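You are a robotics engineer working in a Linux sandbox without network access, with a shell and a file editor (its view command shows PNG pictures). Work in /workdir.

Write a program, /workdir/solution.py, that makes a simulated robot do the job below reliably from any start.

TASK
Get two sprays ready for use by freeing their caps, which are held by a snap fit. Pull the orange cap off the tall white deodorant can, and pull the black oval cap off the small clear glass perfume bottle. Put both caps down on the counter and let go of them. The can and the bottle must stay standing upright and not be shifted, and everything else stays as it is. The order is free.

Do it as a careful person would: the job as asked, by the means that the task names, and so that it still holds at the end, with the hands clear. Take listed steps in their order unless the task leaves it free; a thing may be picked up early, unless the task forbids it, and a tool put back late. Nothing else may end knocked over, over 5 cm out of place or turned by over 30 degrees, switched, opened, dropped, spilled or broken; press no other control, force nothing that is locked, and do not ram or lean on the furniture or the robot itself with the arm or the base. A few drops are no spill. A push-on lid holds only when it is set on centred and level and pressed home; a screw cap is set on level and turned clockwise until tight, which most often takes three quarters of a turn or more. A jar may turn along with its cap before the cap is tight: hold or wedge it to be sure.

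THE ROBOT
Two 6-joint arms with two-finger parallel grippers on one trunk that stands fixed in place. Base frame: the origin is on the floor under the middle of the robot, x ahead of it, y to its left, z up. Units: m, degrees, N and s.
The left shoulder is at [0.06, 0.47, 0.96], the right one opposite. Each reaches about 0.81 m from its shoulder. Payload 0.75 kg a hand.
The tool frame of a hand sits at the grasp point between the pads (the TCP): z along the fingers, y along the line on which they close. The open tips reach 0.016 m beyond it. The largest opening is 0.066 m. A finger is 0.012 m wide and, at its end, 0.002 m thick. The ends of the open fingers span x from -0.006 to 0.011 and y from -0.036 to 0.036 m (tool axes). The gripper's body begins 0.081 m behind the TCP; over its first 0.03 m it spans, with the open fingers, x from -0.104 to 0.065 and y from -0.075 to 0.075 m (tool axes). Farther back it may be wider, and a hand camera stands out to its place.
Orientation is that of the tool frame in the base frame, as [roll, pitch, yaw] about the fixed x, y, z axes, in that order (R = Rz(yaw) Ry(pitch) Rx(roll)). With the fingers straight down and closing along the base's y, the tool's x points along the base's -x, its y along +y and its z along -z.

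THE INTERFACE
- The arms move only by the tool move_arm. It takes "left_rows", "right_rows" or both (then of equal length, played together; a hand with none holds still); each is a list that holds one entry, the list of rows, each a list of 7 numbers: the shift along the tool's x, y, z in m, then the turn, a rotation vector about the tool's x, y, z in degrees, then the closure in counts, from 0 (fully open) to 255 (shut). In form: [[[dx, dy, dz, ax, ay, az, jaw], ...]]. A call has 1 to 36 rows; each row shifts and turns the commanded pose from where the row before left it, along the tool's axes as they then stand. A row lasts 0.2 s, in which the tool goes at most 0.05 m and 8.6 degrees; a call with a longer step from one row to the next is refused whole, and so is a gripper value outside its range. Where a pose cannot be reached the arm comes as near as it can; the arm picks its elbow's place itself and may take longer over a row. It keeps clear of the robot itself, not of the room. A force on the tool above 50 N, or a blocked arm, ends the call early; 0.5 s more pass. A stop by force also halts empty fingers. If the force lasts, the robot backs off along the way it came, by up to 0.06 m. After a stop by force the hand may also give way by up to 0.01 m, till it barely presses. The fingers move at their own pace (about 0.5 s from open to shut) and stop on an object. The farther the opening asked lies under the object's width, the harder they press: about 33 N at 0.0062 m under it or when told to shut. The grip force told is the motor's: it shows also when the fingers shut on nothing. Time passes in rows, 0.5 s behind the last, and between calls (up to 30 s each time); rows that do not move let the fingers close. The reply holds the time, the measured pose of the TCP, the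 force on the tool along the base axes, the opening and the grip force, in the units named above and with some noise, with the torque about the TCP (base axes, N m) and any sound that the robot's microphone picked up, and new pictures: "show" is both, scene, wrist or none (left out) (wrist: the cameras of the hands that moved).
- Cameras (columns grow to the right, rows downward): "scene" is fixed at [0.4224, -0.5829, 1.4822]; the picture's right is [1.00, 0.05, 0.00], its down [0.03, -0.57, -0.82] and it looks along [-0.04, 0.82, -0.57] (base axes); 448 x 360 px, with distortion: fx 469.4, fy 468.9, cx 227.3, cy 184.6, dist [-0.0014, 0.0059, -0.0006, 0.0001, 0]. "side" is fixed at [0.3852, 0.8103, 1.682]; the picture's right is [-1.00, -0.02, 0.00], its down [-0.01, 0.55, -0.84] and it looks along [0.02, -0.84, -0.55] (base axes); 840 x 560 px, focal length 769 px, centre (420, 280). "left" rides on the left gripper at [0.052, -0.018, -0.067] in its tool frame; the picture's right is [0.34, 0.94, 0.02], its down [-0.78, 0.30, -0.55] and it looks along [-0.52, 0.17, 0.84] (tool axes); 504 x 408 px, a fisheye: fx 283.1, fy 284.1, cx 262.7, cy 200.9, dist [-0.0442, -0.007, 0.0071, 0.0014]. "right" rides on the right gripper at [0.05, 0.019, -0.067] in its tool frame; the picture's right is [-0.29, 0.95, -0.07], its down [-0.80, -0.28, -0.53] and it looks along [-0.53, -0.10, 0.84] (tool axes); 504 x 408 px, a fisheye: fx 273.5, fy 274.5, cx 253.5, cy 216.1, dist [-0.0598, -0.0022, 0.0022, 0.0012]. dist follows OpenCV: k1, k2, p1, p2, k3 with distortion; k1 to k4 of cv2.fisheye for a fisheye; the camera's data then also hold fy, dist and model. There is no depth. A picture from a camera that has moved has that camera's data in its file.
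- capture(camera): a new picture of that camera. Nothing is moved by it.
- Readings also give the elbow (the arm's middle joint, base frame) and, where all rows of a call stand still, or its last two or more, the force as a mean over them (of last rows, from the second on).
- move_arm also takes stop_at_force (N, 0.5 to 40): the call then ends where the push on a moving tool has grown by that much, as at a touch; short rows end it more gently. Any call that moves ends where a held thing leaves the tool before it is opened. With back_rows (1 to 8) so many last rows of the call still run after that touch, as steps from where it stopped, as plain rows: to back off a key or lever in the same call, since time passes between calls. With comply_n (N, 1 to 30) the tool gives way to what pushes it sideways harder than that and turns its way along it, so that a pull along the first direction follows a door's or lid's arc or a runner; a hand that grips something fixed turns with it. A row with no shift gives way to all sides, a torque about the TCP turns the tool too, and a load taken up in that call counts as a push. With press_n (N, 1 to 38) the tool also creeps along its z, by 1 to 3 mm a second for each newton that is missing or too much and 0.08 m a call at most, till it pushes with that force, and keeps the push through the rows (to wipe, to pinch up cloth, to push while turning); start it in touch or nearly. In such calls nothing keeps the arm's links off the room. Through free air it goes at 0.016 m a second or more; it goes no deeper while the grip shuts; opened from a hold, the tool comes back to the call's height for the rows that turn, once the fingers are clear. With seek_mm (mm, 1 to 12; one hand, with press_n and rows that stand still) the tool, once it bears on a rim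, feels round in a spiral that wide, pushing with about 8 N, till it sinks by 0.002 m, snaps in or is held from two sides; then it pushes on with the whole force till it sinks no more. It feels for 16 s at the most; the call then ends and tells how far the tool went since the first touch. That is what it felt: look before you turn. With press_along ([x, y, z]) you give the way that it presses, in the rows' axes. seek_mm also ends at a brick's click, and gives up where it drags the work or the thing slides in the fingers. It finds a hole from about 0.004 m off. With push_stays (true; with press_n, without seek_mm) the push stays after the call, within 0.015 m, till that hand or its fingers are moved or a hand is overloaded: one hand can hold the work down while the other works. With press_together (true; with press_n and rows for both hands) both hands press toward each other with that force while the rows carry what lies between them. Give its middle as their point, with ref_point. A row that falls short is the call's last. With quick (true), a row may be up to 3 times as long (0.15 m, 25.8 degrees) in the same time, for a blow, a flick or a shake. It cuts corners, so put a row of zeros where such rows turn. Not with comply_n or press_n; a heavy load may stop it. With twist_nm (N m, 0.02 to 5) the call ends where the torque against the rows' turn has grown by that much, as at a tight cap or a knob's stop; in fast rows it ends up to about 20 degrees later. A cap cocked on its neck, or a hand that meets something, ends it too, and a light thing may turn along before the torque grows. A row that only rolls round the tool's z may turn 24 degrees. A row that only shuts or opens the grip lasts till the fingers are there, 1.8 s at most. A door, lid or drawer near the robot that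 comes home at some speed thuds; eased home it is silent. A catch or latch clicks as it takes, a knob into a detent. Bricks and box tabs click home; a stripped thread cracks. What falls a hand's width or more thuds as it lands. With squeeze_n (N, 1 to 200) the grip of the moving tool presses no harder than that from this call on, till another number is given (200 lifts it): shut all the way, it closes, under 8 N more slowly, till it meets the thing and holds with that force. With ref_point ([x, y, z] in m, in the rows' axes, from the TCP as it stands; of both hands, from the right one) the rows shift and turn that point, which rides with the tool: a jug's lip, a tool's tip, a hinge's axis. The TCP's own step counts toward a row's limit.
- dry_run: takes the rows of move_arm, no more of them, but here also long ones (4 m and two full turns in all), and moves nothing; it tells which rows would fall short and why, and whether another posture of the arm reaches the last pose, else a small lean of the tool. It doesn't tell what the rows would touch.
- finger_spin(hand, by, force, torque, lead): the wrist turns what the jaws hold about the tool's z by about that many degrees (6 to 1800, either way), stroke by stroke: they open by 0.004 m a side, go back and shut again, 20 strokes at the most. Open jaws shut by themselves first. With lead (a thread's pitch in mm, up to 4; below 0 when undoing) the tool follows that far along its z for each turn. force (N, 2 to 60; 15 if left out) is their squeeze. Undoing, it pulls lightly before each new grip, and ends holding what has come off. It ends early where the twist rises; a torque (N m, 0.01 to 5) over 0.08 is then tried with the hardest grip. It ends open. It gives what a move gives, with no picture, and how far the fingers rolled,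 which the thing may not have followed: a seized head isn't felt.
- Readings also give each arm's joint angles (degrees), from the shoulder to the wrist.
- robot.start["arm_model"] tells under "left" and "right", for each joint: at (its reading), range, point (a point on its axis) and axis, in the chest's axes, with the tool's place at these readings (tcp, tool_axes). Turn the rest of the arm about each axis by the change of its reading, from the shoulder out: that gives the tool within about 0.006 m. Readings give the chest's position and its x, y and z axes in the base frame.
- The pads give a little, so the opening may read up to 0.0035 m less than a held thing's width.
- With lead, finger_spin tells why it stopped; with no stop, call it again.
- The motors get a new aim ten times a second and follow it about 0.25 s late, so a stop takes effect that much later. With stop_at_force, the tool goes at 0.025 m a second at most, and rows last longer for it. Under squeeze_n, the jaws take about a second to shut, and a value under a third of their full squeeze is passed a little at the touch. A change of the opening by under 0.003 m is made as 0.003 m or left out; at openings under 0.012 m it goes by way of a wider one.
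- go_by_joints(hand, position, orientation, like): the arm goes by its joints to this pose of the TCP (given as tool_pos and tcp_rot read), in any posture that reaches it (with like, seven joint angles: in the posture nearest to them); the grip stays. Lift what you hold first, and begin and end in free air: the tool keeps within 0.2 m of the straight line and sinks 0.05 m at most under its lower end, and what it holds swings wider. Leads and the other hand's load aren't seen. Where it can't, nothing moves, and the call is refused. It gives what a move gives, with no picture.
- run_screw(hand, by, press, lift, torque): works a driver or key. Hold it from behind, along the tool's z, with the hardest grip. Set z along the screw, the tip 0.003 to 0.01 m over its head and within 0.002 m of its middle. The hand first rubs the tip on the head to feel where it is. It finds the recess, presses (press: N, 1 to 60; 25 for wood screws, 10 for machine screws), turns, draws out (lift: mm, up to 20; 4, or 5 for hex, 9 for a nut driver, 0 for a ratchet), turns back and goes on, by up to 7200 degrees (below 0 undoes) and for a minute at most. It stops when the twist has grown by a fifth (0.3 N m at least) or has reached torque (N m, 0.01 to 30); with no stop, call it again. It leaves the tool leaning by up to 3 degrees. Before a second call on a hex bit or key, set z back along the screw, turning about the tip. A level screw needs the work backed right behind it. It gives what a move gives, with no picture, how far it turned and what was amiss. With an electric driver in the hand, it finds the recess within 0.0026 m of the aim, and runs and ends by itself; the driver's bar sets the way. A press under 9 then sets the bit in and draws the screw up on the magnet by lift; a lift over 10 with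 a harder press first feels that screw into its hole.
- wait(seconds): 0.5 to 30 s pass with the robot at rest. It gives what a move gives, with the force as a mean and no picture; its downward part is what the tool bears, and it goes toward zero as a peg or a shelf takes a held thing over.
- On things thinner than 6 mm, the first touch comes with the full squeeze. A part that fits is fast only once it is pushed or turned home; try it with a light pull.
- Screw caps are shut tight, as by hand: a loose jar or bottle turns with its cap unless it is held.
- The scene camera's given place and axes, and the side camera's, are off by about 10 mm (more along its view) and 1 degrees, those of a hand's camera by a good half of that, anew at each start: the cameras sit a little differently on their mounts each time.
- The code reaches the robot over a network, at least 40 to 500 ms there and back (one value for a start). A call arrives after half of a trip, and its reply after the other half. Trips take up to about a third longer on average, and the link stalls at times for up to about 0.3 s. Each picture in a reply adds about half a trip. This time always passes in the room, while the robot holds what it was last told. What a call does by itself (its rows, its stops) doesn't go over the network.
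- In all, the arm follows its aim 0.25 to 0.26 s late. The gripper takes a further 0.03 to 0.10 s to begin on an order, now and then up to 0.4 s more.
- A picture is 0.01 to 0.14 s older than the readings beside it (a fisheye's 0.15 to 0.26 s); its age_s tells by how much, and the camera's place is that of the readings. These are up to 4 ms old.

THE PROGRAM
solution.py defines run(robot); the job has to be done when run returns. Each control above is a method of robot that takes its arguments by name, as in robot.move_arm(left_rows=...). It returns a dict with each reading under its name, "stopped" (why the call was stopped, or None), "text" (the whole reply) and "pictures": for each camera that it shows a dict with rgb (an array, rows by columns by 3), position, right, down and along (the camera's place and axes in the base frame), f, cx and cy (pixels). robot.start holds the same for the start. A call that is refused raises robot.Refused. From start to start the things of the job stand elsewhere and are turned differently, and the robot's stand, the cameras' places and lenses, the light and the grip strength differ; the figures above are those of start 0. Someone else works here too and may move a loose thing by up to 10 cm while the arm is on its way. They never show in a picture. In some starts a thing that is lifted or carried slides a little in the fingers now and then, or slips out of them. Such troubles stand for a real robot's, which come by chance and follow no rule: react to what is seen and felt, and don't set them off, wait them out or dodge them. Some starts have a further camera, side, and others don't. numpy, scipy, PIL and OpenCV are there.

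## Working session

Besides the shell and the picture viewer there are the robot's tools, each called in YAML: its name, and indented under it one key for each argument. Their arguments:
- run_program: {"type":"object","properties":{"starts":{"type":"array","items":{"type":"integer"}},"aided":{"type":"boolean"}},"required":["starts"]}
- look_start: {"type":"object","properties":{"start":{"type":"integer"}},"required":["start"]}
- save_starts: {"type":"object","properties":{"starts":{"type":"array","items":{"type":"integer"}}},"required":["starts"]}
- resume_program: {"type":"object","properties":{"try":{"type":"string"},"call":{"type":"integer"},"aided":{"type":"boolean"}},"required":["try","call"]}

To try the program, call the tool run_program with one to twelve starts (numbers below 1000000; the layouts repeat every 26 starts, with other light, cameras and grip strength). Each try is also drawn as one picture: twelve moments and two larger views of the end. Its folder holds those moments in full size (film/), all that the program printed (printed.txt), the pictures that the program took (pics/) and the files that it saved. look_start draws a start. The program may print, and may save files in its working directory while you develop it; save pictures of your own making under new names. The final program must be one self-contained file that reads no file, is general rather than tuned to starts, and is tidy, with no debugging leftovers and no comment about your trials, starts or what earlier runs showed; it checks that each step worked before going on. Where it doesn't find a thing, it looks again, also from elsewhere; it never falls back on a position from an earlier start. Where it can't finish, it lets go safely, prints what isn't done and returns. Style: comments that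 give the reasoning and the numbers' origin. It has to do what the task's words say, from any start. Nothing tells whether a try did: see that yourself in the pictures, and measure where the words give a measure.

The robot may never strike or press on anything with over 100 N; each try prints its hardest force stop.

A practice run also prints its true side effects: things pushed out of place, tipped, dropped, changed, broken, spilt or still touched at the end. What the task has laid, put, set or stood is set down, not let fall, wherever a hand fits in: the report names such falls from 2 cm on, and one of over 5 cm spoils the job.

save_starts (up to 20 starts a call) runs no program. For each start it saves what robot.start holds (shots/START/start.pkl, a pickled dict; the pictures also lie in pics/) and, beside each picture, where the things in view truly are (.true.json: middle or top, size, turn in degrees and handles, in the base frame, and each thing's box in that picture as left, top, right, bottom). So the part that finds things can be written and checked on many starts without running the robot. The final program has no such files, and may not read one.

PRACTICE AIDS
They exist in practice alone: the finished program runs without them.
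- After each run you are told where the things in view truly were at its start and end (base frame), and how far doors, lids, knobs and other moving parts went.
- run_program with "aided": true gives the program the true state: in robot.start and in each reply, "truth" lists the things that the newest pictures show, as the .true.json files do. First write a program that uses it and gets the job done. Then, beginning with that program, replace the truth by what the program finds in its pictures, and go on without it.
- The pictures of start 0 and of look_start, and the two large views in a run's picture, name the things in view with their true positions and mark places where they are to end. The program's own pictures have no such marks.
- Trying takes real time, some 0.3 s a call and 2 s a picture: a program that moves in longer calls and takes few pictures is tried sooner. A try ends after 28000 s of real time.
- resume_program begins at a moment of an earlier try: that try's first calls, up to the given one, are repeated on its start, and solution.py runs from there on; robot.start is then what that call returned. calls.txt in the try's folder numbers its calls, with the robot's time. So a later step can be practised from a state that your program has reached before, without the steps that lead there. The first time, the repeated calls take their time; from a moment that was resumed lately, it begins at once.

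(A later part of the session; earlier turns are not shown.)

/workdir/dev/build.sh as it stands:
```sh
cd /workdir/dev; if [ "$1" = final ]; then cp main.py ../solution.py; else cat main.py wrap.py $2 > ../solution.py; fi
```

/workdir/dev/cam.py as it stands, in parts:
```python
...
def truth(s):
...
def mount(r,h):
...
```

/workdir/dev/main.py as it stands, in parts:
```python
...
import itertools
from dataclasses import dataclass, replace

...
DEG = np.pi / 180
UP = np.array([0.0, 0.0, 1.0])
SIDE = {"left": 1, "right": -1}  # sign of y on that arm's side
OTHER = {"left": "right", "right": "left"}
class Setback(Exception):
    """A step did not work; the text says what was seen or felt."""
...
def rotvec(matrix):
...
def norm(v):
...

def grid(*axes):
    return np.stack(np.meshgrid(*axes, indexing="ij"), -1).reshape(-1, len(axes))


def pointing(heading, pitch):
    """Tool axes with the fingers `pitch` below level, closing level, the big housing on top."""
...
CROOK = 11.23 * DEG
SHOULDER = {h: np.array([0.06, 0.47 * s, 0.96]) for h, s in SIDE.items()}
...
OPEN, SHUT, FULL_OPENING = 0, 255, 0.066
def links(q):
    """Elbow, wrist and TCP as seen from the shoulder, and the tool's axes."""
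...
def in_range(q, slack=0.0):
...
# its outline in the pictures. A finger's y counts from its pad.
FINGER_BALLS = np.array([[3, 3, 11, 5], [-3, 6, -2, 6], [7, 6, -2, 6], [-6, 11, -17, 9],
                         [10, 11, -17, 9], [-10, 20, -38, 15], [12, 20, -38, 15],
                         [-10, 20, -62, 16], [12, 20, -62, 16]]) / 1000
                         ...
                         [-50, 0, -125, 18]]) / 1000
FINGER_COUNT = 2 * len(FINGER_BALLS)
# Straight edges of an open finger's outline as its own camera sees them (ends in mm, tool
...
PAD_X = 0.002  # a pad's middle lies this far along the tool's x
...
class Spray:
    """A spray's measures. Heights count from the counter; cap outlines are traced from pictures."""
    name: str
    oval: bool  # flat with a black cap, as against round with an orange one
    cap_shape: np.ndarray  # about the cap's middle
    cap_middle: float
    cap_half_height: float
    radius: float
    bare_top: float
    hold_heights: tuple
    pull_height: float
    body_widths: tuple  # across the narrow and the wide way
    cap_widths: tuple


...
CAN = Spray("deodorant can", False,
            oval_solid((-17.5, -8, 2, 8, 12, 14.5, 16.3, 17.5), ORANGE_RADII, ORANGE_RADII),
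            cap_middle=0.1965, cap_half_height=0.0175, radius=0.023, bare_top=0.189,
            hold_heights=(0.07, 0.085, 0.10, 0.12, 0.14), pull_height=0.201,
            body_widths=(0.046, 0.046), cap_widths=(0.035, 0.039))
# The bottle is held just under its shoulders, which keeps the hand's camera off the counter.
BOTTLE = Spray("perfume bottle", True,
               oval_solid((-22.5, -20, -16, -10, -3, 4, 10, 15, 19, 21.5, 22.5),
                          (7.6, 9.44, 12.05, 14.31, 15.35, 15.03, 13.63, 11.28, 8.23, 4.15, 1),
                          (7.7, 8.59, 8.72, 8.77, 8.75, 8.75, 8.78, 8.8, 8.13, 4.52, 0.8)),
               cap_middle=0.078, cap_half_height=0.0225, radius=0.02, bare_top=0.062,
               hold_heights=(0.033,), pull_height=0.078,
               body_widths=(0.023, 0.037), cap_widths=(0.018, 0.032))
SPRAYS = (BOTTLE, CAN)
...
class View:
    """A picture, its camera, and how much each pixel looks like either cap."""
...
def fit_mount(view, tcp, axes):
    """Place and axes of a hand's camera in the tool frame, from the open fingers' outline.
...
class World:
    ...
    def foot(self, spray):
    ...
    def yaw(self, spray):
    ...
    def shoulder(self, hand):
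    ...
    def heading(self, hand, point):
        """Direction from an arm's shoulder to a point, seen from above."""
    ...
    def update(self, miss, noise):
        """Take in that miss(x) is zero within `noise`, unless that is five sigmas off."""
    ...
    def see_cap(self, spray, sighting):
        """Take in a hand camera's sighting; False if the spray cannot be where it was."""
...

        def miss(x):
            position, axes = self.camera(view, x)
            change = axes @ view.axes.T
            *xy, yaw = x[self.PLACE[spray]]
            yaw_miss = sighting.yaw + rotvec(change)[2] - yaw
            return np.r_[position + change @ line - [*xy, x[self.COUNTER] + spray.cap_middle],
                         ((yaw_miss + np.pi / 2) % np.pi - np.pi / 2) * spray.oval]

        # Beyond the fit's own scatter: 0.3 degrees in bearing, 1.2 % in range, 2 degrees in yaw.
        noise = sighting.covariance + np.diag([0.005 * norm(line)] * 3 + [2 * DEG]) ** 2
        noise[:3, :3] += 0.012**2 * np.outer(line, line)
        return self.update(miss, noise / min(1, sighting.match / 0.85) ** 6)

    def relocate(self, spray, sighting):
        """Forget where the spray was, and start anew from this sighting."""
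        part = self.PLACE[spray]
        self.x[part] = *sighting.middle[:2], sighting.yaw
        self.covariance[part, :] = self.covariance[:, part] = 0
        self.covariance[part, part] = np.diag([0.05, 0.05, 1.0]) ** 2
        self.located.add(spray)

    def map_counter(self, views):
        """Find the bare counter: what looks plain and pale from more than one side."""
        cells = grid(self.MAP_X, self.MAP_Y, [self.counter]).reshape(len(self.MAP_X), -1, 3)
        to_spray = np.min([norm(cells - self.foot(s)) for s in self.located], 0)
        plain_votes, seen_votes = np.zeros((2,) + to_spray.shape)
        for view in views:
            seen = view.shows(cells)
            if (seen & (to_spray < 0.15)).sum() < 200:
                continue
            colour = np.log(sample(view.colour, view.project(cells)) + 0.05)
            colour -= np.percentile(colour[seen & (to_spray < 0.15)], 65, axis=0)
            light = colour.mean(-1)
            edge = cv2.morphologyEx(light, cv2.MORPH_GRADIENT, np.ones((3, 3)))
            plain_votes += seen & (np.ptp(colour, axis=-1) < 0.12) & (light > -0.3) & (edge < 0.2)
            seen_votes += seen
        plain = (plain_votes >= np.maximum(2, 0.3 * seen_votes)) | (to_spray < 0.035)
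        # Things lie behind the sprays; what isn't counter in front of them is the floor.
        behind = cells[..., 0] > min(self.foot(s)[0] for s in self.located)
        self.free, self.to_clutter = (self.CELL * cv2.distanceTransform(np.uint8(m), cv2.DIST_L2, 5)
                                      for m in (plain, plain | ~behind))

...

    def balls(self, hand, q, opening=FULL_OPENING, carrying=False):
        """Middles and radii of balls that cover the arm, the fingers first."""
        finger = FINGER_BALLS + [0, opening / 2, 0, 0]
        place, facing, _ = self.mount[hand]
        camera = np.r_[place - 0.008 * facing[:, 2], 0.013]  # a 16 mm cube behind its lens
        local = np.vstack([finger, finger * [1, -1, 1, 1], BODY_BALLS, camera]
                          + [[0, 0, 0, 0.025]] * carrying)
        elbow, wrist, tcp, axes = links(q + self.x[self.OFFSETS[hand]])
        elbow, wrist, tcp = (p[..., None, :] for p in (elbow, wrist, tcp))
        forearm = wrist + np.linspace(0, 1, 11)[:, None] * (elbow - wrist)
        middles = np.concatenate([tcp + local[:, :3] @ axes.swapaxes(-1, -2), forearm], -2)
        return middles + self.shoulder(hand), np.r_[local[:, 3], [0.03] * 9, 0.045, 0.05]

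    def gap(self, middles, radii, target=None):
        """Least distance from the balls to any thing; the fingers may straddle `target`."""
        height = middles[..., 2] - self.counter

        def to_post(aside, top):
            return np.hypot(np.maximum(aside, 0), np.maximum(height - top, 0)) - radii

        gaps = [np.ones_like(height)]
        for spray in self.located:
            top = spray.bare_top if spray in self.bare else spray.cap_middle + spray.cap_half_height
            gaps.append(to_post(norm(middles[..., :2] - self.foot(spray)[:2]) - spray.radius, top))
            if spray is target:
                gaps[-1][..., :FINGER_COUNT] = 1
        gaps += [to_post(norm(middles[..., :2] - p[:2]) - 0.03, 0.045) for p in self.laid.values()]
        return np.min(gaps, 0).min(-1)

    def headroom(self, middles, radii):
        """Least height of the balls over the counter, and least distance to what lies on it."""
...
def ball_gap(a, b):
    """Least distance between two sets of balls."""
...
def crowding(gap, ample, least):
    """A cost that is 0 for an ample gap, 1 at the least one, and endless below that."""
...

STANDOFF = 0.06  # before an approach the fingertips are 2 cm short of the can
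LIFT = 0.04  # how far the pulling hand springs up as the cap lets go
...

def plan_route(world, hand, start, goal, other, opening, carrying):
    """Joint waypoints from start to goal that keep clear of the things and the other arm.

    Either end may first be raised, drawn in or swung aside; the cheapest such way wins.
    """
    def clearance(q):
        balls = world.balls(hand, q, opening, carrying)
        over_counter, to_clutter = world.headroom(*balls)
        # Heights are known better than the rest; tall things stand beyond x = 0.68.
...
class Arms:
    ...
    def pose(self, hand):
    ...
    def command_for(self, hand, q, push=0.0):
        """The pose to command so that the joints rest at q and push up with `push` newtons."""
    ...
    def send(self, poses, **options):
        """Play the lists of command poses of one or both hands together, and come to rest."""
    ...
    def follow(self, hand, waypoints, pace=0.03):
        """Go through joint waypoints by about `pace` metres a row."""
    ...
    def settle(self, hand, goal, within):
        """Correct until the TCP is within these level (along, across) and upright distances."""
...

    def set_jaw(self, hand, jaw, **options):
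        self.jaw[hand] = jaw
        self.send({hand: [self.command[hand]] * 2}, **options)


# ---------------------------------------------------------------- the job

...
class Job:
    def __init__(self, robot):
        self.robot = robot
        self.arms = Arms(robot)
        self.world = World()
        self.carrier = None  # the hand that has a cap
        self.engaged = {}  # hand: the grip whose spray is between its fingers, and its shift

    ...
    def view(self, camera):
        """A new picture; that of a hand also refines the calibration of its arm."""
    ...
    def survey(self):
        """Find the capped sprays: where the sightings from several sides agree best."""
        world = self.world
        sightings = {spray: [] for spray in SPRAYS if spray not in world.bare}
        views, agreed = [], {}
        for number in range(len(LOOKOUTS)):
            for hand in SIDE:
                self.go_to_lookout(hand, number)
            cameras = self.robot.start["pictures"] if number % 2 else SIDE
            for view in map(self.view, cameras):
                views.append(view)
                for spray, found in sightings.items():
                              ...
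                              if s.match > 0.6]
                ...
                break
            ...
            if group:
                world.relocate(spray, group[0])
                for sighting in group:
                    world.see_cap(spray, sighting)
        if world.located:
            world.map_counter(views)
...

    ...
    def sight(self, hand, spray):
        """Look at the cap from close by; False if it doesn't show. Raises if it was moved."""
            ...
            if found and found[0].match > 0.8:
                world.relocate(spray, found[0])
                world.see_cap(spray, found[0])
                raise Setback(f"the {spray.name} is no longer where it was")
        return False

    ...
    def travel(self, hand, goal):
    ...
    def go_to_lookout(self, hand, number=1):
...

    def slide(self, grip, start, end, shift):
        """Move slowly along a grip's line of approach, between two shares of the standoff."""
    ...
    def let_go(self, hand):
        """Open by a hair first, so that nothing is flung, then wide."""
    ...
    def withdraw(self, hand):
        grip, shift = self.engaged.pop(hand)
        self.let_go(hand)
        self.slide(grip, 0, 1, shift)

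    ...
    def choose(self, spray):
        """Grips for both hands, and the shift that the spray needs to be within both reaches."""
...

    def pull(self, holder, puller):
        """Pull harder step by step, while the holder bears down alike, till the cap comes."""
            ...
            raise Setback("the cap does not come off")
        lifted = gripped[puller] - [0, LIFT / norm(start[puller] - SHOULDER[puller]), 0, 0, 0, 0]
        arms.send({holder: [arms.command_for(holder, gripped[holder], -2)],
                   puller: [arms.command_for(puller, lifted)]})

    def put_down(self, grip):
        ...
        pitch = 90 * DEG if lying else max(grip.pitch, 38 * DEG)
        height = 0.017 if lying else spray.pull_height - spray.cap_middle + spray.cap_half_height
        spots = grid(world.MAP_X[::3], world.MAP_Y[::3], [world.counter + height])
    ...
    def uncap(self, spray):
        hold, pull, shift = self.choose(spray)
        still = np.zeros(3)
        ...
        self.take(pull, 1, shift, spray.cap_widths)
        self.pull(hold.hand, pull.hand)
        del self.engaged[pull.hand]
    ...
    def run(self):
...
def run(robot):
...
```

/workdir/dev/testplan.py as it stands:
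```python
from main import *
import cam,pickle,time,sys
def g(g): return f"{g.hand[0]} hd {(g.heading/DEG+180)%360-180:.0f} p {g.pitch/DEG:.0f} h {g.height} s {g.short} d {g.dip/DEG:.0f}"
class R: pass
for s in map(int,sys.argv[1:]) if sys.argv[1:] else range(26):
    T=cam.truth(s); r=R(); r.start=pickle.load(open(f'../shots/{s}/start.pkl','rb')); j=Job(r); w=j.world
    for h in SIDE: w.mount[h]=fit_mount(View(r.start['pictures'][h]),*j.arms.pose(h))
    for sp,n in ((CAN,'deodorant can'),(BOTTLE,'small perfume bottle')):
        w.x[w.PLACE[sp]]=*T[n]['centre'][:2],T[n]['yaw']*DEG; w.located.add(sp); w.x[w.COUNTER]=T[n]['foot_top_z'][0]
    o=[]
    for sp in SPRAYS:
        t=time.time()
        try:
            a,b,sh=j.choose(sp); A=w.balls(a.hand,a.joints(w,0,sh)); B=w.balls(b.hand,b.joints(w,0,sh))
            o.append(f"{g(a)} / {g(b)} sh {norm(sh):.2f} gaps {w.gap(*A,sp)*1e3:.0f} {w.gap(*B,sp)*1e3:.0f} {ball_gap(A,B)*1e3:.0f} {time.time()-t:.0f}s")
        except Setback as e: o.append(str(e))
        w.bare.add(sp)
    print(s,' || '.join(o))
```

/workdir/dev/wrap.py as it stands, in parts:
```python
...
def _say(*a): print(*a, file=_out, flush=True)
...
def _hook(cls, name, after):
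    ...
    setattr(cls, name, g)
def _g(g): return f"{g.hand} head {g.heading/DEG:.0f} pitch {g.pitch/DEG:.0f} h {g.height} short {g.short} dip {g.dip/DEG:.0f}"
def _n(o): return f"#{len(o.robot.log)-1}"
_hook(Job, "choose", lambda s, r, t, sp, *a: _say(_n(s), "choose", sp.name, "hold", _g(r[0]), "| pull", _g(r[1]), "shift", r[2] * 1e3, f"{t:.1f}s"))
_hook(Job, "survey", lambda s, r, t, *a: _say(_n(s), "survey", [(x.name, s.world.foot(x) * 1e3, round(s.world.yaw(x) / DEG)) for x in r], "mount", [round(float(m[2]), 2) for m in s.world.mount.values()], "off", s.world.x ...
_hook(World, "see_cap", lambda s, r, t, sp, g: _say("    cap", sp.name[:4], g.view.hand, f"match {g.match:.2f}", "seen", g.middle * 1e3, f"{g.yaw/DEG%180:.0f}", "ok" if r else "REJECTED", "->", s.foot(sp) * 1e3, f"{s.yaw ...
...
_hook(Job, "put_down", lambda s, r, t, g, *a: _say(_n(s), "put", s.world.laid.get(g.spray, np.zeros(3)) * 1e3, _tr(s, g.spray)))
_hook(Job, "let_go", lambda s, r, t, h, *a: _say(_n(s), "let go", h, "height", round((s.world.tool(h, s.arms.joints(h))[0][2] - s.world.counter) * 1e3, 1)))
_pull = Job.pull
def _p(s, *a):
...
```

View /workdir/m.png

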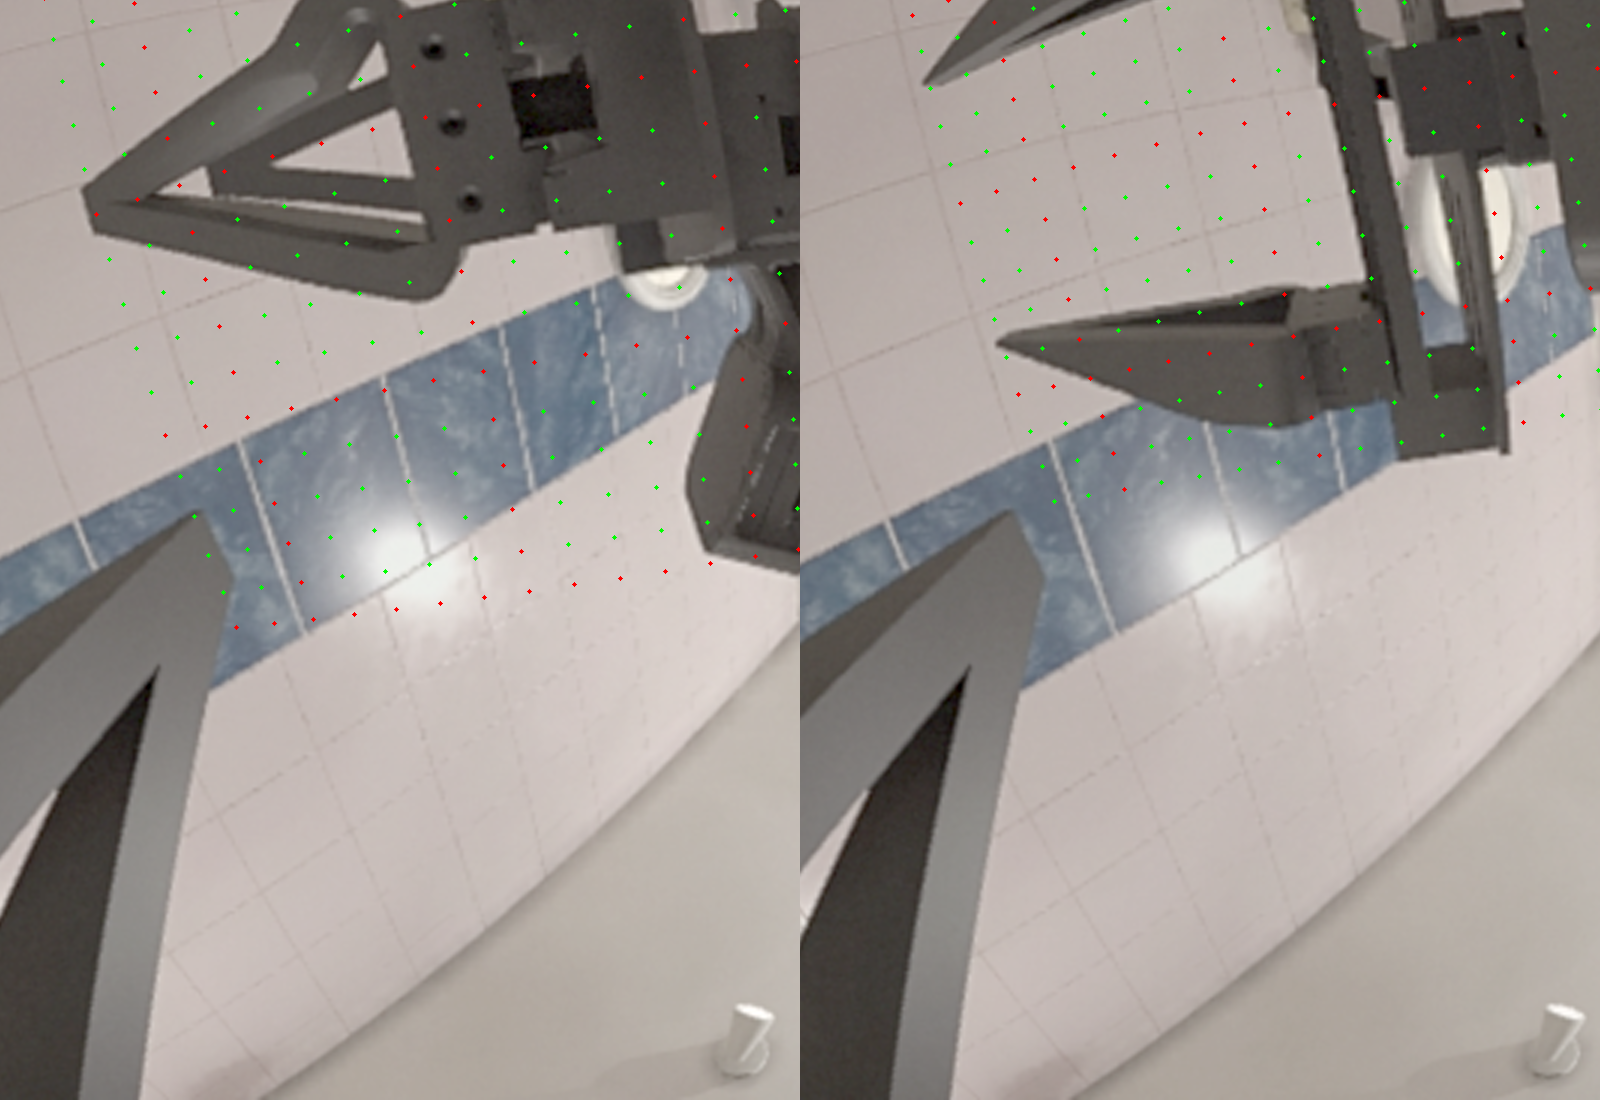

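```bash
cd /workdir/dev; cp main.py main_v1.py; python3 - <<'E'
s=open('main.py').read()
def sub(a,b,new):
    global s
    i=s.index(a); j=s.index(b,i); s=s[:i]+new+s[j:]
def rep(a,b):
    global s
    assert s.count(a)==1,(a,s.count(a)); s=s.replace(a,b)
rep("from dataclasses import dataclass, replace","from dataclasses import dataclass")
sub("FINGER_BALLS = ","FINGER_COUNT =",'''FINGER_BALLS = np.array([[3, 1, 11, 6], [-2, 4, -1, 6], [9, 4, -1, 6], [-5, 7, -15, 9],
                         [11, 7, -15, 9], [-8, 11, -33, 13], [14, 11, -33, 13],
                         [-15, 11, -55, 15], [20, 11, -55, 15]]) / 1000
BODY_BALLS = np.array([[x, y, -94, 19] for x in (-8, 10) for y in (-61, -30, 30, 61)]
                      + [[0, 0, -125, 34], [-10, 0, -168, 34], [-78, 0, -122, 30],
                         [-45, 0, -125, 18]]) / 1000
''')
rep('''    pull_height: float
''','''    pull_heights: tuple
''')
rep('''pull_height=0.201,
            body_widths=(0.046, 0.046), cap_widths=(0.035, 0.039))''','''pull_heights=(0.201,),
            body_widths=(0.046, 0.046), cap_widths=(0.037, 0.037))''')
rep('''hold_heights=(0.033,), pull_height=0.078,
               body_widths=(0.023, 0.037), cap_widths=(0.018, 0.032))''','''hold_heights=(0.027, 0.033), pull_heights=(0.079, 0.085),
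               body_widths=(0.023, 0.037), cap_widths=(0.0175, 0.030))''')
# see_cap
sub("        def miss(x):\n            position, axes = self.camera(view, x)","    def map_counter",'''        def miss(x):
            position, axes = self.camera(view, x)
            change = axes @ view.axes.T
            *xy, yaw = x[self.PLACE[spray]]
            return np.r_[position + change @ line - [*xy, x[self.COUNTER] + spray.cap_middle],
                         half_turn(sighting.yaw + rotvec(change)[2] - yaw) * spray.oval]

        # Beyond the fit's own scatter: 0.3 degrees in bearing, 1.2 % in range, 2 degrees in yaw.
        # An oval's outline fits its mirror image too, so a yaw that is far off counts little.
        yaw_noise = np.hypot(2 * DEG, miss(self.x)[3])
        noise = sighting.covariance + np.diag([0.005 * norm(line)] * 3 + [yaw_noise]) ** 2
        noise[:3, :3] += 0.012**2 * np.outer(line, line)
        return self.update(miss, noise / min(1, sighting.match / 0.85) ** 6)

    def relocate(self, spray, sightings):
        """Forget where the spray was, and start anew from these sightings."""
        part, yaws = self.PLACE[spray], np.array([s.yaw for s in sightings])
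        self.x[part] = *sightings[0].middle[:2], min(yaws, key=lambda y: abs(half_turn(yaws - y)).sum())
        self.covariance[part, :] = self.covariance[:, part] = 0
        self.covariance[part, part] = np.diag([0.05, 0.05, 5 * DEG]) ** 2
        self.located.add(spray)
        for sighting in sightings:
            self.see_cap(spray, sighting)

''')
rep('''def grid(*axes):''','''def half_turn(angle):
    """The same angle within +-90 degrees, for things that look alike when turned half round."""
    return (angle + np.pi / 2) % np.pi - np.pi / 2


def grid(*axes):''')
rep('''                world.relocate(spray, group[0])
                for sighting in group:
                    world.see_cap(spray, sighting)
''','''                world.relocate(spray, group)
''')
rep('''                world.relocate(spray, found[0])
                world.see_cap(spray, found[0])
''','''                world.relocate(spray, found[:1])
''')
sub("STANDOFF = 0.06","def plan_route",'''# Where a hand may wait before it goes in: how far back, how far up, and how much steeper.
# From all of them it sees the cap. Steeper ones keep the wrist of a stretched arm bent;
# those from above serve where the other spray leaves no room behind the hand.
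STANDOFFS = ((0.06, 0, 0), (0.06, 0, 12 * DEG), (0.06, 0, 24 * DEG),
             (0.03, 0.03, 0), (0.03, 0.03, 12 * DEG), (0.012, 0.04, 6 * DEG))
NEAR = 0.7  # share of the way out to the standoff at which the hand has its last look
PLAY = 0.007  # between each finger and the spray on the way in: thrice the aim's error
LIFT = 0.04  # how far the pulling hand rises with the cap


@dataclass
class Grip:
    """How a hand takes a spray. The numbers may be arrays, to weigh many grips at once."""
    hand: str
    spray: Spray
    pulling: bool  # takes the cap, as against the body
    standoff: tuple
    heading: float  # from the bottle's wide way; for the can, from the base's x
    pitch: float
    height: float
    short: float  # how far toward the fingertips the spray's axis lies

    @property
    def width(self):
        narrow, wide = self.spray.cap_widths if self.pulling else self.spray.body_widths
        return np.hypot(narrow * np.cos(self.heading), wide * np.sin(self.heading))

    def joints(self, world, out=0.0):
        """Joint readings at the grip, or a share `out` of the way to the standoff."""
        back, rise, dip = self.standoff
        if not self.spray.oval:
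            rise = np.maximum(rise, self.spray.bare_top - self.height)  # else the rim hides the cap
        axes = pointing(self.heading + world.yaw(self.spray) * self.spray.oval, self.pitch + out * dip)
        tcp = (world.foot(self.spray) + np.multiply.outer(self.height + out * rise, UP)
               - PAD_X * axes[..., 0] - np.asarray(self.short + out * back)[..., None] * axes[..., 2])
        return world.joints(self.hand, tcp, axes)


def raised(q, height):
    """The joints q with the shoulder alone turned so far that the TCP rises by `height`."""
    return q - np.multiply.outer(height / norm(links(q)[2][..., :2]), np.eye(6)[1])


def grip_costs(world, grips):
    """What speaks against each grip and its way in: tight gaps, straight joints, a poor hold."""
    shares = np.array([1, NEAR, 0.5, 0.3, 0.15, 0])
    way = np.stack([grips.joints(world, out) for out in shares], 1)
    way = np.concatenate([way, raised(way[:, -1:], LIFT * grips.pulling)], 1)
    usable = in_range(way).all(1) & (abs(np.diff(way, axis=1)).max((1, 2)) < 35 * DEG)
    cost = np.where(usable, 3 * (grips.short / 0.01).clip(0) ** 2, np.inf)
    if not usable.any():
        return cost
    way = way[usable]
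    opening = np.where(np.r_[shares, 0] >= NEAR, FULL_OPENING, grips.width[usable, None] + 2 * PLAY)
    middles, radii = world.balls(grips.hand, way, opening)
    over_counter, to_clutter = (g.min(1) for g in world.headroom(middles, radii))
    cost[usable] += (8 * crowding(world.gap(middles, radii, grips.spray).min(1), 0.035, 0.005)
                     + 3 * crowding(over_counter, 0.02, 0.006)
                     + 4 * crowding(to_clutter, 0.015, -0.03)
                     + crowding(way[..., 4].min(1), 25 * DEG, 0)
                     + crowding(way[..., 2].min(1), 35 * DEG, CROOK) + 0.1 * abs(way[:, -1, 3]))
    askew = grips.spray.oval * np.sin(grips.heading) ** 2  # flat things sit best by their faces
    if grips.pulling:
        # A steep hand can stand the cap up afterwards; both caps are thickest low down.
        return cost + crowding(grips.pitch, 44 * DEG, -10 * DEG) + 3 * askew + 30 * grips.height
    return cost + 0.5 * askew + 5 * grips.height


def good_grips(world, spray, hand, pulling, count):
    """The cheapest grips of one hand: their costs, the grips, and the arm's balls at each."""
    radial = world.heading(hand, world.foot(spray)) - world.yaw(spray) * spray.oval
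    if spray.oval and not pulling:
        headings = np.arange(4) * 90 * DEG  # square to the glass, or the grip would turn it
    else:
        headings = radial + np.sinh(np.linspace(-2, 2, 41)) * 22 * DEG  # finest straight ahead
    pitches = np.arange(-4, 73, 4) if pulling else np.arange(0, 45, 2 if spray.oval else 6)
    table = grid(headings, pitches * DEG, spray.pull_heights if pulling else spray.hold_heights,
                 [0, 0.004, 0.007, 0.01])
    costs = np.array([grip_costs(world, Grip(hand, spray, pulling, standoff, *table.T)) + 0.2 * rank
                      for rank, standoff in enumerate(STANDOFFS)])
    best = [k for k in np.argsort(costs.min(0))[:count] if np.isfinite(costs[:, k].min())]
    chosen = Grip(hand, spray, pulling, STANDOFFS[0], *table[best].T)
    return (costs.min(0)[best],
            [Grip(hand, spray, pulling, STANDOFFS[costs[:, k].argmin()], *table[k]) for k in best],
            world.balls(hand, chosen.joints(world), chosen.width))


def plan_grips(world, spray):
    """The best pair of a holding and a pulling grip."""
    plans = []
    for hand in SIDE:
        hold_costs, holds, (middles, radii) = good_grips(world, spray, hand, False, 80)
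        pull_costs, pulls, pull_balls = good_grips(world, spray, OTHER[hand], True, 600)
        for cost, hold, hold_middles in zip(hold_costs, holds if pulls else [], middles):
            apart = ball_gap(pull_balls, (hold_middles, radii))
            total = cost + pull_costs + 6 * crowding(apart, 0.022, 0.004)
            plans.append((total.min(), hold, pulls[total.argmin()]))
    cost, *pair = min(plans, key=lambda plan: plan[0], default=[np.inf])
    if cost == np.inf:
        raise Setback(f"the two hands cannot both get at the {spray.name} where it stands")
    return pair


''')
sub("    def balls(self","    def gap(self",'''    def balls(self, hand, q, opening=FULL_OPENING, carrying=False):
        """Middles and radii of balls that cover the arm, the fingers first."""
        place, facing, _ = self.mount[hand]
        camera = np.r_[place - 0.008 * facing[:, 2], 0.013]  # a 16 mm cube behind its lens
        local = np.vstack([FINGER_BALLS, FINGER_BALLS * [1, -1, 1, 1], BODY_BALLS, camera]
                          + [[0, 0, 0, 0.025]] * carrying)
        elbow, wrist, tcp, axes = links(q + self.x[self.OFFSETS[hand]])
        spread = np.asarray(opening)[..., None] / 2 * axes[..., 1]
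        elbow, wrist, tcp, spread = (p[..., None, :] for p in (elbow, wrist, tcp, spread))
        forearm = wrist + np.linspace(0, 1, 11)[:, None] * (elbow - wrist)
        middles = np.concatenate([tcp + local[:, :3] @ axes.swapaxes(-1, -2), forearm], -2)
        middles[..., :FINGER_COUNT, :] += np.repeat([[1], [-1]], len(FINGER_BALLS), 0) * spread
        return middles + self.shoulder(hand), np.r_[local[:, 3], [0.03] * 9, 0.045, 0.05]

''')
sub("    def set_jaw","# ---------------------------------------------------------------- the job",'''    def set_opening(self, hand, opening, **options):
        self.jaw[hand] = round(SHUT * max(0, 1 - opening / FULL_OPENING))
        self.send({hand: [self.command[hand]] * 2}, **options)


''')
rep("hand: the grip whose spray is between its fingers, and its shift","hand: the grip whose spray is between its fingers")
sub("    def slide(self","    def pull(self",'''    def slide(self, grip, start, end):
        """Move slowly along a grip's way in, between two shares of the standoff."""
        way = [grip.joints(self.world, out) for out in np.linspace(start, end, 5)[1:]]
        if not in_range(np.array(way), 4 * DEG).all():
            raise Setback(f"the {grip.hand} arm does not reach")
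        self.arms.follow(grip.hand, way, pace=0.012)
        return way[-1]

    def line_up(self, grip):
        """Bring the open hand before the spray and sight the cap from two distances."""
        self.travel(grip.hand, grip.joints(self.world, 1))
        if not self.sight(grip.hand, grip.spray):
            raise Setback(f"the {grip.hand} hand does not see the cap of the {grip.spray.name}")
        self.slide(grip, 1, NEAR)
        self.sight(grip.hand, grip.spray)

    def take(self, grip, start):
        """Go in, shut the fingers, and check by their opening what they hold."""
        arms, hand = self.arms, grip.hand
        arms.set_opening(hand, grip.width + 2 * PLAY)
        self.engaged[hand] = grip
        goal = self.slide(grip, start, 0)
        if arms.settle(hand, goal, (0.003, 0.001, 0.003)) > 3:
            raise Setback(f"the {hand} hand does not get to its place at the {grip.spray.name}")
        arms.set_opening(hand, 0, squeeze_n=7)  # under 8 N the fingers close slowly
        arms.set_opening(hand, 0, squeeze_n=200)
        # The pads give by up to 3.5 mm, and a thin cap by about as much.
        if not -0.007 < arms.opening(hand) - grip.width < 0.002:
            raise Setback(f"the {hand} hand shut to {arms.opening(hand)} m at the {grip.spray.name}")

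    def withdraw(self, hand):
        grip = self.engaged.pop(hand)
        self.arms.set_opening(hand, grip.width + 2 * PLAY)
        self.slide(grip, 0, 1)
        self.arms.set_opening(hand, FULL_OPENING)

    # -- the steps

''')
rep('''        lifted = gripped[puller] - [0, LIFT / norm(start[puller] - SHOULDER[puller]), 0, 0, 0, 0]
''','')
rep("arms.command_for(puller, lifted)","arms.command_for(puller, raised(gripped[puller], LIFT))")
rep("spray.pull_height - spray.cap_middle","grip.height - spray.cap_middle")
rep('''        self.let_go(hand)
        self.carrier = None''','''        arms.set_opening(hand, grip.width + 0.004)  # by a hair first, so that the cap settles
        arms.set_opening(hand, FULL_OPENING)
        self.carrier = None''')
sub("        hold, pull, shift = self.choose(spray)","        self.pull(hold.hand",'''        hold, pull = plan_grips(self.world, spray)
        # The puller takes its bearings first: later the dark holder stands behind the cap.
        self.go_to_lookout(hold.hand)
        self.line_up(pull)
        self.slide(pull, NEAR, 1)
        self.go_to_lookout(pull.hand)
        self.line_up(hold)
        self.take(hold, NEAR)
        self.travel(pull.hand, pull.joints(self.world, 1))
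        self.take(pull, 1)
''')
open('main.py','w').write(s)

s=open('wrap.py').read()
sub('def _g(g)','def _n(o)','''def _g(g): return f"{g.hand} head {(g.heading/DEG+180)%360-180:.0f} pitch {g.pitch/DEG:.0f} h {g.height} short {g.short} so {STANDOFFS.index(g.standoff)} w {g.width*1e3:.1f}"
''')
sub('_hook(Job, "choose"','_hook(Job, "survey"','''_pg = plan_grips
def plan_grips(w, sp):
    t = time.process_time(); a, b = _pg(w, sp); A, B = (w.balls(g.hand, g.joints(w), g.width) for g in (a, b))
    _say("plan", sp.name, "hold", _g(a), "| pull", _g(b), f"gaps {w.gap(*A,sp)*1e3:.0f} {w.gap(*B,sp)*1e3:.0f} {ball_gap(A,B)*1e3:.0f} {time.process_time()-t:.0f}s"); return a, b
''')
sub('_hook(Job, "let_go"','_pull = Job.pull','''_hook(Arms, "set_opening", lambda s, r, t, h, o: 0 < o < 0.066 and _say(_n(s), "opening", h, round(o, 4), s.opening(h)))
''')
open('wrap.py','w').write(s)
open('testplan.py','w').write('''from main import *
import cam,pickle,time,sys
def g(g): return f"{g.hand[0]} hd {(g.heading/DEG+180)%360-180:.0f} p {g.pitch/DEG:.0f} h {g.height} s {g.short} so {STANDOFFS.index(g.standoff)}"
class R: pass
for s in map(int,sys.argv[1:]) if sys.argv[1:] else range(26):
    T=cam.truth(s); r=R(); r.start=pickle.load(open(f'../shots/{s}/start.pkl','rb')); j=Job(r); w=j.world
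    for h in SIDE: w.mount[h]=fit_mount(View(r.start['pictures'][h]),*j.arms.pose(h))
    for sp,n in ((CAN,'deodorant can'),(BOTTLE,'small perfume bottle')):
        w.x[w.PLACE[sp]]=*T[n]['centre'][:2],T[n]['yaw']*DEG; w.located.add(sp); w.x[w.COUNTER]=T[n]['foot_top_z'][0]
    o=[]
    for sp in SPRAYS:
        t=time.time()
        try:
            a,b=plan_grips(w,sp); A,B=(w.balls(k.hand,k.joints(w),k.width) for k in (a,b))
            o.append(f"{g(a)} / {g(b)} gaps {w.gap(*A,sp)*1e3:.0f} {w.gap(*B,sp)*1e3:.0f} {ball_gap(A,B)*1e3:.0f} {time.time()-t:.0f}s")
        except Setback as e: o.append(str(e))
        w.bare.add(sp)
    print(s,' || '.join(o),flush=True)
''')
E
(OMP_NUM_THREADS=1 python3 testplan.py $(seq 0 12) > p1.txt 2>&1 &  OMP_NUM_THREADS=1 python3 testplan.py $(seq 13 25) > p2.txt 2>&1; wait); cat p1.txt p2.txt
```

```text
0 r hd -180 p 34 h 0.027 s 0.004 so 0 / l hd 53 p 24 h 0.085 s 0.004 so 0 gaps 42 33 11 3s || l hd -98 p 18 h 0.07 s 0.0 so 0 / r hd 45 p 48 h 0.201 s 0.0 so 0 gaps 38 54 40 4s
1 r hd -180 p 34 h 0.033 s 0.004 so 0 / l hd 26 p 20 h 0.085 s 0.004 so 1 gaps 42 37 10 2s || l hd -131 p 18 h 0.07 s 0.0 so 0 / r hd 57 p 44 h 0.201 s 0.0 so 0 gaps 38 53 48 5s
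2 l hd 0 p 28 h 0.033 s 0.004 so 5 / r hd -177 p 72 h 0.085 s 0.004 so 0 gaps 26 57 16 3s || l hd -136 p 18 h 0.07 s 0.0 so 0 / r hd 57 p 56 h 0.201 s 0.0 so 0 gaps 38 54 48 5s
3 r hd -180 p 38 h 0.027 s 0.004 so 0 / l hd 6 p 16 h 0.085 s 0.004 so 0 gaps 38 55 11 3s || r hd 56 p 0 h 0.14 s 0.004 so 0 / l hd -32 p 44 h 0.201 s 0.0 so 0 gaps 47 50 34 2s
4 r hd -180 p 38 h 0.027 s 0.004 so 0 / l hd 28 p 44 h 0.085 s 0.004 so 0 gaps 38 31 10 3s || l hd -128 p 18 h 0.07 s 0.0 so 0 / r hd 59 p 44 h 0.201 s 0.0 so 0 gaps 38 47 48 5s
5 r hd -180 p 32 h 0.027 s 0.004 so 0 / l hd 25 p 20 h 0.085 s 0.004 so 0 gaps 44 56 14 3s || r hd 95 p 18 h 0.07 s 0.0 so 0 / l hd -39 p 60 h 0.201 s 0.0 so 0 gaps 38 51 39 4s
6 r hd -180 p 30 h 0.027 s 0.004 so 0 / l hd -4 p 24 h 0.085 s 0.004 so 0 gaps 46 36 17 3s || l hd -132 p 18 h 0.07 s 0.0 so 0 / r hd 63 p 56 h 0.201 s 0.0 so 0 gaps 38 37 47 5s
7 l hd 0 p 28 h 0.033 s 0.004 so 0 / r hd 179 p 72 h 0.085 s 0.004 so 0 gaps 28 54 16 3s || l hd 24 p 18 h 0.07 s 0.0 so 0 / r hd 61 p 64 h 0.201 s 0.0 so 0 gaps 38 49 25 5s
8 r hd -180 p 34 h 0.027 s 0.004 so 0 / l hd 52 p 20 h 0.085 s 0.004 so 4 gaps 42 31 11 2s || l hd 17 p 18 h 0.07 s 0.0 so 0 / r hd 55 p 64 h 0.201 s 0.0 so 0 gaps 38 56 25 5s
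9 r hd -180 p 32 h 0.027 s 0.004 so 0 / l hd 3 p 60 h 0.085 s 0.004 so 0 gaps 44 35 16 3s || r hd 102 p 18 h 0.07 s 0.0 so 0 / l hd -42 p 48 h 0.201 s 0.0 so 0 gaps 38 43 40 4s
10 l hd 90 p 32 h 0.033 s 0.004 so 0 / r hd -157 p 60 h 0.085 s 0.0 so 0 gaps 44 40 12 3s || l hd -107 p 18 h 0.07 s 0.0 so 0 / r hd 48 p 60 h 0.201 s 0.0 so 0 gaps 38 38 45 4s
11 r hd -180 p 34 h 0.027 s 0.004 so 0 / l hd 14 p 36 h 0.085 s 0.004 so 0 gaps 42 33 14 3s || l hd -96 p 18 h 0.07 s 0.0 so 0 / r hd 45 p 44 h 0.201 s 0.0 so 0 gaps 38 54 39 4s
12 l hd 0 p 32 h 0.027 s 0.0 so 0 / r hd 180 p 68 h 0.085 s 0.004 so 0 gaps 41 61 16 4s || the two hands cannot both get at the deodorant can where it stands
13 r hd -180 p 36 h 0.027 s 0.004 so 0 / l hd 45 p 24 h 0.085 s 0.0 so 5 gaps 40 15 9 2s || l hd 15 p 18 h 0.07 s 0.0 so 0 / r hd 54 p 72 h 0.201 s 0.0 so 0 gaps 38 58 29 5s
14 r hd -180 p 36 h 0.027 s 0.004 so 0 / l hd 5 p 16 h 0.085 s 0.004 so 0 gaps 40 59 13 2s || r hd 81 p 18 h 0.07 s 0.0 so 0 / l hd -37 p 64 h 0.201 s 0.0 so 0 gaps 38 56 37 4s
15 r hd -180 p 30 h 0.033 s 0.007 so 0 / l hd 75 p 40 h 0.085 s 0.004 so 0 gaps 49 14 8 3s || l hd -117 p 18 h 0.07 s 0.0 so 0 / r hd 51 p 52 h 0.201 s 0.0 so 0 gaps 38 43 48 5s
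16 r hd -180 p 34 h 0.027 s 0.004 so 0 / l hd 38 p 8 h 0.085 s 0.007 so 0 gaps 42 35 13 2s || l hd -128 p 18 h 0.07 s 0.0 so 0 / r hd 60 p 48 h 0.201 s 0.0 so 0 gaps 38 47 49 5s
17 r hd -180 p 34 h 0.027 s 0.004 so 0 / l hd 22 p 8 h 0.085 s 0.01 so 0 gaps 42 46 17 2s || r hd 97 p 18 h 0.07 s 0.0 so 0 / l hd -42 p 72 h 0.201 s 0.0 so 0 gaps 38 45 42 4s
18 the two hands cannot both get at the perfume bottle where it stands || l hd -86 p 18 h 0.07 s 0.0 so 0 / r hd 46 p 48 h 0.201 s 0.0 so 0 gaps 34 54 37 4s
19 r hd -180 p 36 h 0.027 s 0.004 so 0 / l hd 15 p 16 h 0.085 s 0.004 so 1 gaps 40 40 12 2s || l hd -129 p 18 h 0.07 s 0.0 so 0 / r hd 61 p 44 h 0.201 s 0.0 so 0 gaps 38 54 47 5s
20 the two hands cannot both get at the perfume bottle where it stands || l hd -102 p 18 h 0.07 s 0.0 so 0 / r hd 43 p 68 h 0.201 s 0.0 so 0 gaps 38 58 43 4s
21 r hd -180 p 36 h 0.027 s 0.004 so 0 / l hd 10 p 36 h 0.085 s 0.004 so 0 gaps 40 42 13 3s || r hd 97 p 18 h 0.07 s 0.0 so 0 / l hd -41 p 44 h 0.201 s 0.0 so 0 gaps 38 36 38 5s
22 r hd -180 p 34 h 0.027 s 0.004 so 0 / l hd 32 p 44 h 0.085 s 0.004 so 3 gaps 42 31 12 3s || l hd -125 p 18 h 0.07 s 0.0 so 0 / r hd 55 p 52 h 0.201 s 0.0 so 0 gaps 38 45 52 5s
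23 r hd -180 p 34 h 0.027 s 0.004 so 0 / l hd 23 p 28 h 0.085 s 0.004 so 1 gaps 42 45 13 3s || r hd 67 p 18 h 0.07 s 0.0 so 0 / l hd -34 p 44 h 0.201 s 0.0 so 0 gaps 38 54 35 3s
24 l hd 90 p 32 h 0.033 s 0.004 so 0 / r hd -155 p 60 h 0.085 s 0.0 so 0 gaps 44 43 12 3s || r hd 74 p 18 h 0.07 s 0.0 so 0 / l hd -36 p 64 h 0.201 s 0.0 so 0 gaps 37 57 36 3s
25 r hd -180 p 36 h 0.027 s 0.004 so 0 / l hd 16 p 56 h 0.085 s 0.004 so 3 gaps 40 16 12 3s || l hd -117 p 18 h 0.07 s 0.0 so 0 / r hd 54 p 44 h 0.201 s 0.0 so 0 gaps 38 54 48 5s
```

```bash
cd /workdir/dev; sh build.sh dev; cat > show.sh <<'E'
# usage: show.sh pattern run...
p="$1"; shift
for r in "$@"; do for d in /workdir/runs/$r; do echo "== $(basename $d)"; grep -E "$p" $d/dbg.txt | cut -c1-230; done; done
E
```

```text
(no output)
```

run_program:
  starts: [0,4,7,9]
  aided: true

```text
start 0: the program ran to its end; ended at 225 s after 96 calls; force stops 0; side effects: none; picture: runs/012_start0/film.png
truly, at the start (base frame, m): deodorant can middle [0.528, -0.005, 0.957], turned -147.0 degrees; small perfume bottle middle [0.504, -0.12, 0.894], turned -80.0 degrees; deodorant cap middle [0.528, -0.005, 1.06], turned -147.0 degrees; black perfume cap middle [0.504, -0.12, 0.941], turned -80.0 degrees
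truly, at the end (base frame, m): deodorant can middle [0.528, -0.005, 0.957], turned -147.0 degrees; small perfume bottle middle [0.506, -0.121, 0.894], turned -79.0 degrees; small perfume button middle [0.506, -0.121, 0.932], slid to -0.0 (shut 0.0, open 0.003); deodorant button middle [0.528, -0.005, 1.06], slid to -0.0 (shut 0.0, open 0.003); black perfume cap middle [0.437, 0.156, 0.872], turned -119.0 degrees; deodorant cap middle [0.406, -0.028, 0.88], turned -140.0 degrees
truly, parts that move: toothbrush button slides from 0 (shut) to 2 (open) mm: -0 at the start, -0 to -0 on the way, -0 at the end; mirror light button slides from 0 (shut) to 3 (open) mm: -0 at the start, -0 to -0 on the way, -0 at the end; left vanity cupboard door turns from 0 (shut) to 108 (open) degrees: 0 at the start, 0 to 0 on the way, 0 at the end; dryer switch slides from 0 (shut) to 16 (open) mm: -0 at the start, -0 to -0 on the way, -0 at the end; small perfume button slides from 0 (shut) to 3 (open) mm: -0 at the start, -0 to -0 on the way, -0 at the end; deodorant button slides from 0 (shut) to 3 (open) mm: -0 at the start, -0 to -0 on the way, -0 at the end

start 4: the program ran to its end; ended at 212 s after 89 calls; force stops 0; side effects: none; picture: runs/012_start4/film.png
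truly, at the start (base frame, m): deodorant can middle [0.396, 0.1, 0.95], turned 1.0 degrees; small perfume bottle middle [0.467, -0.119, 0.887], turned -77.0 degrees; deodorant cap middle [0.396, 0.1, 1.052], turned 1.0 degrees; black perfume cap middle [0.467, -0.119, 0.934], turned -77.0 degrees; hairbrush middle [0.646, -0.067, 0.875], turned -93.0 degrees
truly, at the end (base frame, m): deodorant can middle [0.397, 0.1, 0.95], turned 1.0 degrees; small perfume bottle middle [0.469, -0.119, 0.887], turned -77.0 degrees; deodorant button middle [0.397, 0.1, 1.053], slid to -0.0 (shut 0.0, open 0.003); small perfume button middle [0.469, -0.119, 0.925], slid to -0.0 (shut 0.0, open 0.003)
truly, parts that move: left vanity cupboard door turns from 0 (shut) to 108 (open) degrees: 0 at the start, 0 to 0 on the way, 0 at the end; top vanity drawer slides from 0 (shut) to 575 (open) mm: 0 at the start, 0 to 0 on the way, 0 at the end; toothbrush button slides from 0 (shut) to 2 (open) mm: -0 at the start, -0 to -0 on the way, -0 at the end; second vanity drawer slides from 0 (shut) to 575 (open) mm: 0 at the start, 0 to 0 on the way, 0 at the end; small perfume button slides from 0 (shut) to 3 (open) mm: -0 at the start, -0 to -0 on the way, -0 at the end; deodorant button slides from 0 (shut) to 3 (open) mm: -0 at the start, -0 to -0 on the way, -0 at the end

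start 7: the program ran to its end; ended at 187 s after 79 calls; force stops 0; side effects: deodorant is still touched; picture: runs/012_start7/film.png
truly, at the start (base frame, m): deodorant can middle [0.349, 0.05, 0.945], turned -149.0 degrees; small perfume bottle middle [0.461, -0.136, 0.882], turned -92.0 degrees; deodorant cap middle [0.349, 0.05, 1.047], turned -149.0 degrees; black perfume cap middle [0.461, -0.136, 0.929], turned -92.0 degrees
truly, at the end (base frame, m): deodorant can middle [0.345, 0.047, 0.947], turned -150.0 degrees; small perfume bottle middle [0.461, -0.135, 0.882], turned -91.0 degrees; deodorant cap middle [0.339, 0.039, 1.048], turned -150.0 degrees; black perfume cap middle [0.505, 0.109, 0.86], turned 51.0 degrees; small perfume button middle [0.461, -0.135, 0.92], slid to -0.0 (shut 0.0, open 0.003); hairbrush middle [0.663, -0.05, 0.871], turned -92.0 degrees; nail brush middle [0.652, 0.261, 0.868], turned -44.0 degrees; top vanity drawer middle [0.6, 0.294, 0.734], slid to 0.0 (shut 0.0, open 0.575); yellow sponge middle [0.639, -0.265, 0.864]; comb middle [0.765, -0.081, 0.853], turned -98.0 degrees
truly, parts that move: left vanity cupboard door turns from 0 (shut) to 108 (open) degrees: 0 at the start, 0 to 0 on the way, 0 at the end; toothbrush button slides from 0 (shut) to 2 (open) mm: -0 at the start, -0 to -0 on the way, -0 at the end; small perfume button slides from 0 (shut) to 3 (open) mm: -0 at the start, -0 to -0 on the way, -0 at the end; top vanity drawer slides from 0 (shut) to 575 (open) mm: 0 at the start, 0 to 0 on the way, 0 at the end
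ute(self.world, hand, arms.joints(hand), goal, obstacle,
    ~~~~~~~~~~~^^^^^^^^^^^^^^^^^^^^^^^^^^^^^^^^^^^^^^^^^^^^^^^^^^^^^^^^^^^^^^^^^^^^^^
                                 arms.opening(hand), hand == self.carrier))
                                 ^^^^^^^^^^^^^^^^^^^^^^^^^^^^^^^^^^^^^^^^^^
  File "solution.py", line 854, in follow
    self.send({hand: poses})
    ~~~~~~~~~^^^^^^^^^^^^^^^
  File "solution.py", line 841, in send
    raise Setback(self.reply["stopped"])
<run_path>.Setback: stopped in row 1 (right hand): the held thing left the tool; the commanded pose is now the measured one

start 9: the program ran to its end; ended at 232 s after 98 calls; force stops 0; side effects: none; picture: runs/012_start9/film.png
truly, at the start (base frame, m): deodorant can middle [0.373, 0.188, 0.955], turned -163.0 degrees; small perfume bottle middle [0.44, -0.059, 0.892], turned -77.0 degrees; deodorant cap middle [0.373, 0.188, 1.057], turned -163.0 degrees; black perfume cap middle [0.44, -0.059, 0.939], turned -77.0 degrees; nail brush middle [0.586, 0.236, 0.877], turned -128.0 degrees
truly, at the end (base frame, m): deodorant can middle [0.372, 0.189, 0.955], turned -163.0 degrees; small perfume bottle middle [0.442, -0.059, 0.892], turned -77.0 degrees; deodorant button middle [0.372, 0.189, 1.058], slid to -0.0 (shut 0.0, open 0.003); small perfume button middle [0.442, -0.059, 0.93], slid to -0.0 (shut 0.0, open 0.003); deodorant cap middle [0.522, 0.309, 0.878], turned -145.0 degrees; nail brush middle [0.586, 0.236, 0.877], turned -128.0 degrees; black perfume cap middle [0.359, -0.007, 0.883], turned -59.0 degrees; yellow sponge middle [0.605, -0.246, 0.874]
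truly, parts that move: toothbrush button slides from 0 (shut) to 2 (open) mm: -0 at the start, -0 to -0 on the way, -0 at the end; mirror light button slides from 0 (shut) to 3 (open) mm: -0 at the start, -0 to -0 on the way, -0 at the end; left vanity cupboard door turns from 0 (shut) to 108 (open) degrees: 0 at the start, 0 to 0 on the way, 0 at the end; small perfume button slides from 0 (shut) to 3 (open) mm: -0 at the start, -0 to -0 on the way, -0 at the end; top vanity drawer slides from 0 (shut) to 575 (open) mm: 0 at the start, 0 to 0 on the way, 0 at the end; deodorant button slides from 0 (shut) to 3 (open) mm: -0 at the start, -0 to -0 on the way, -0 at the end
```

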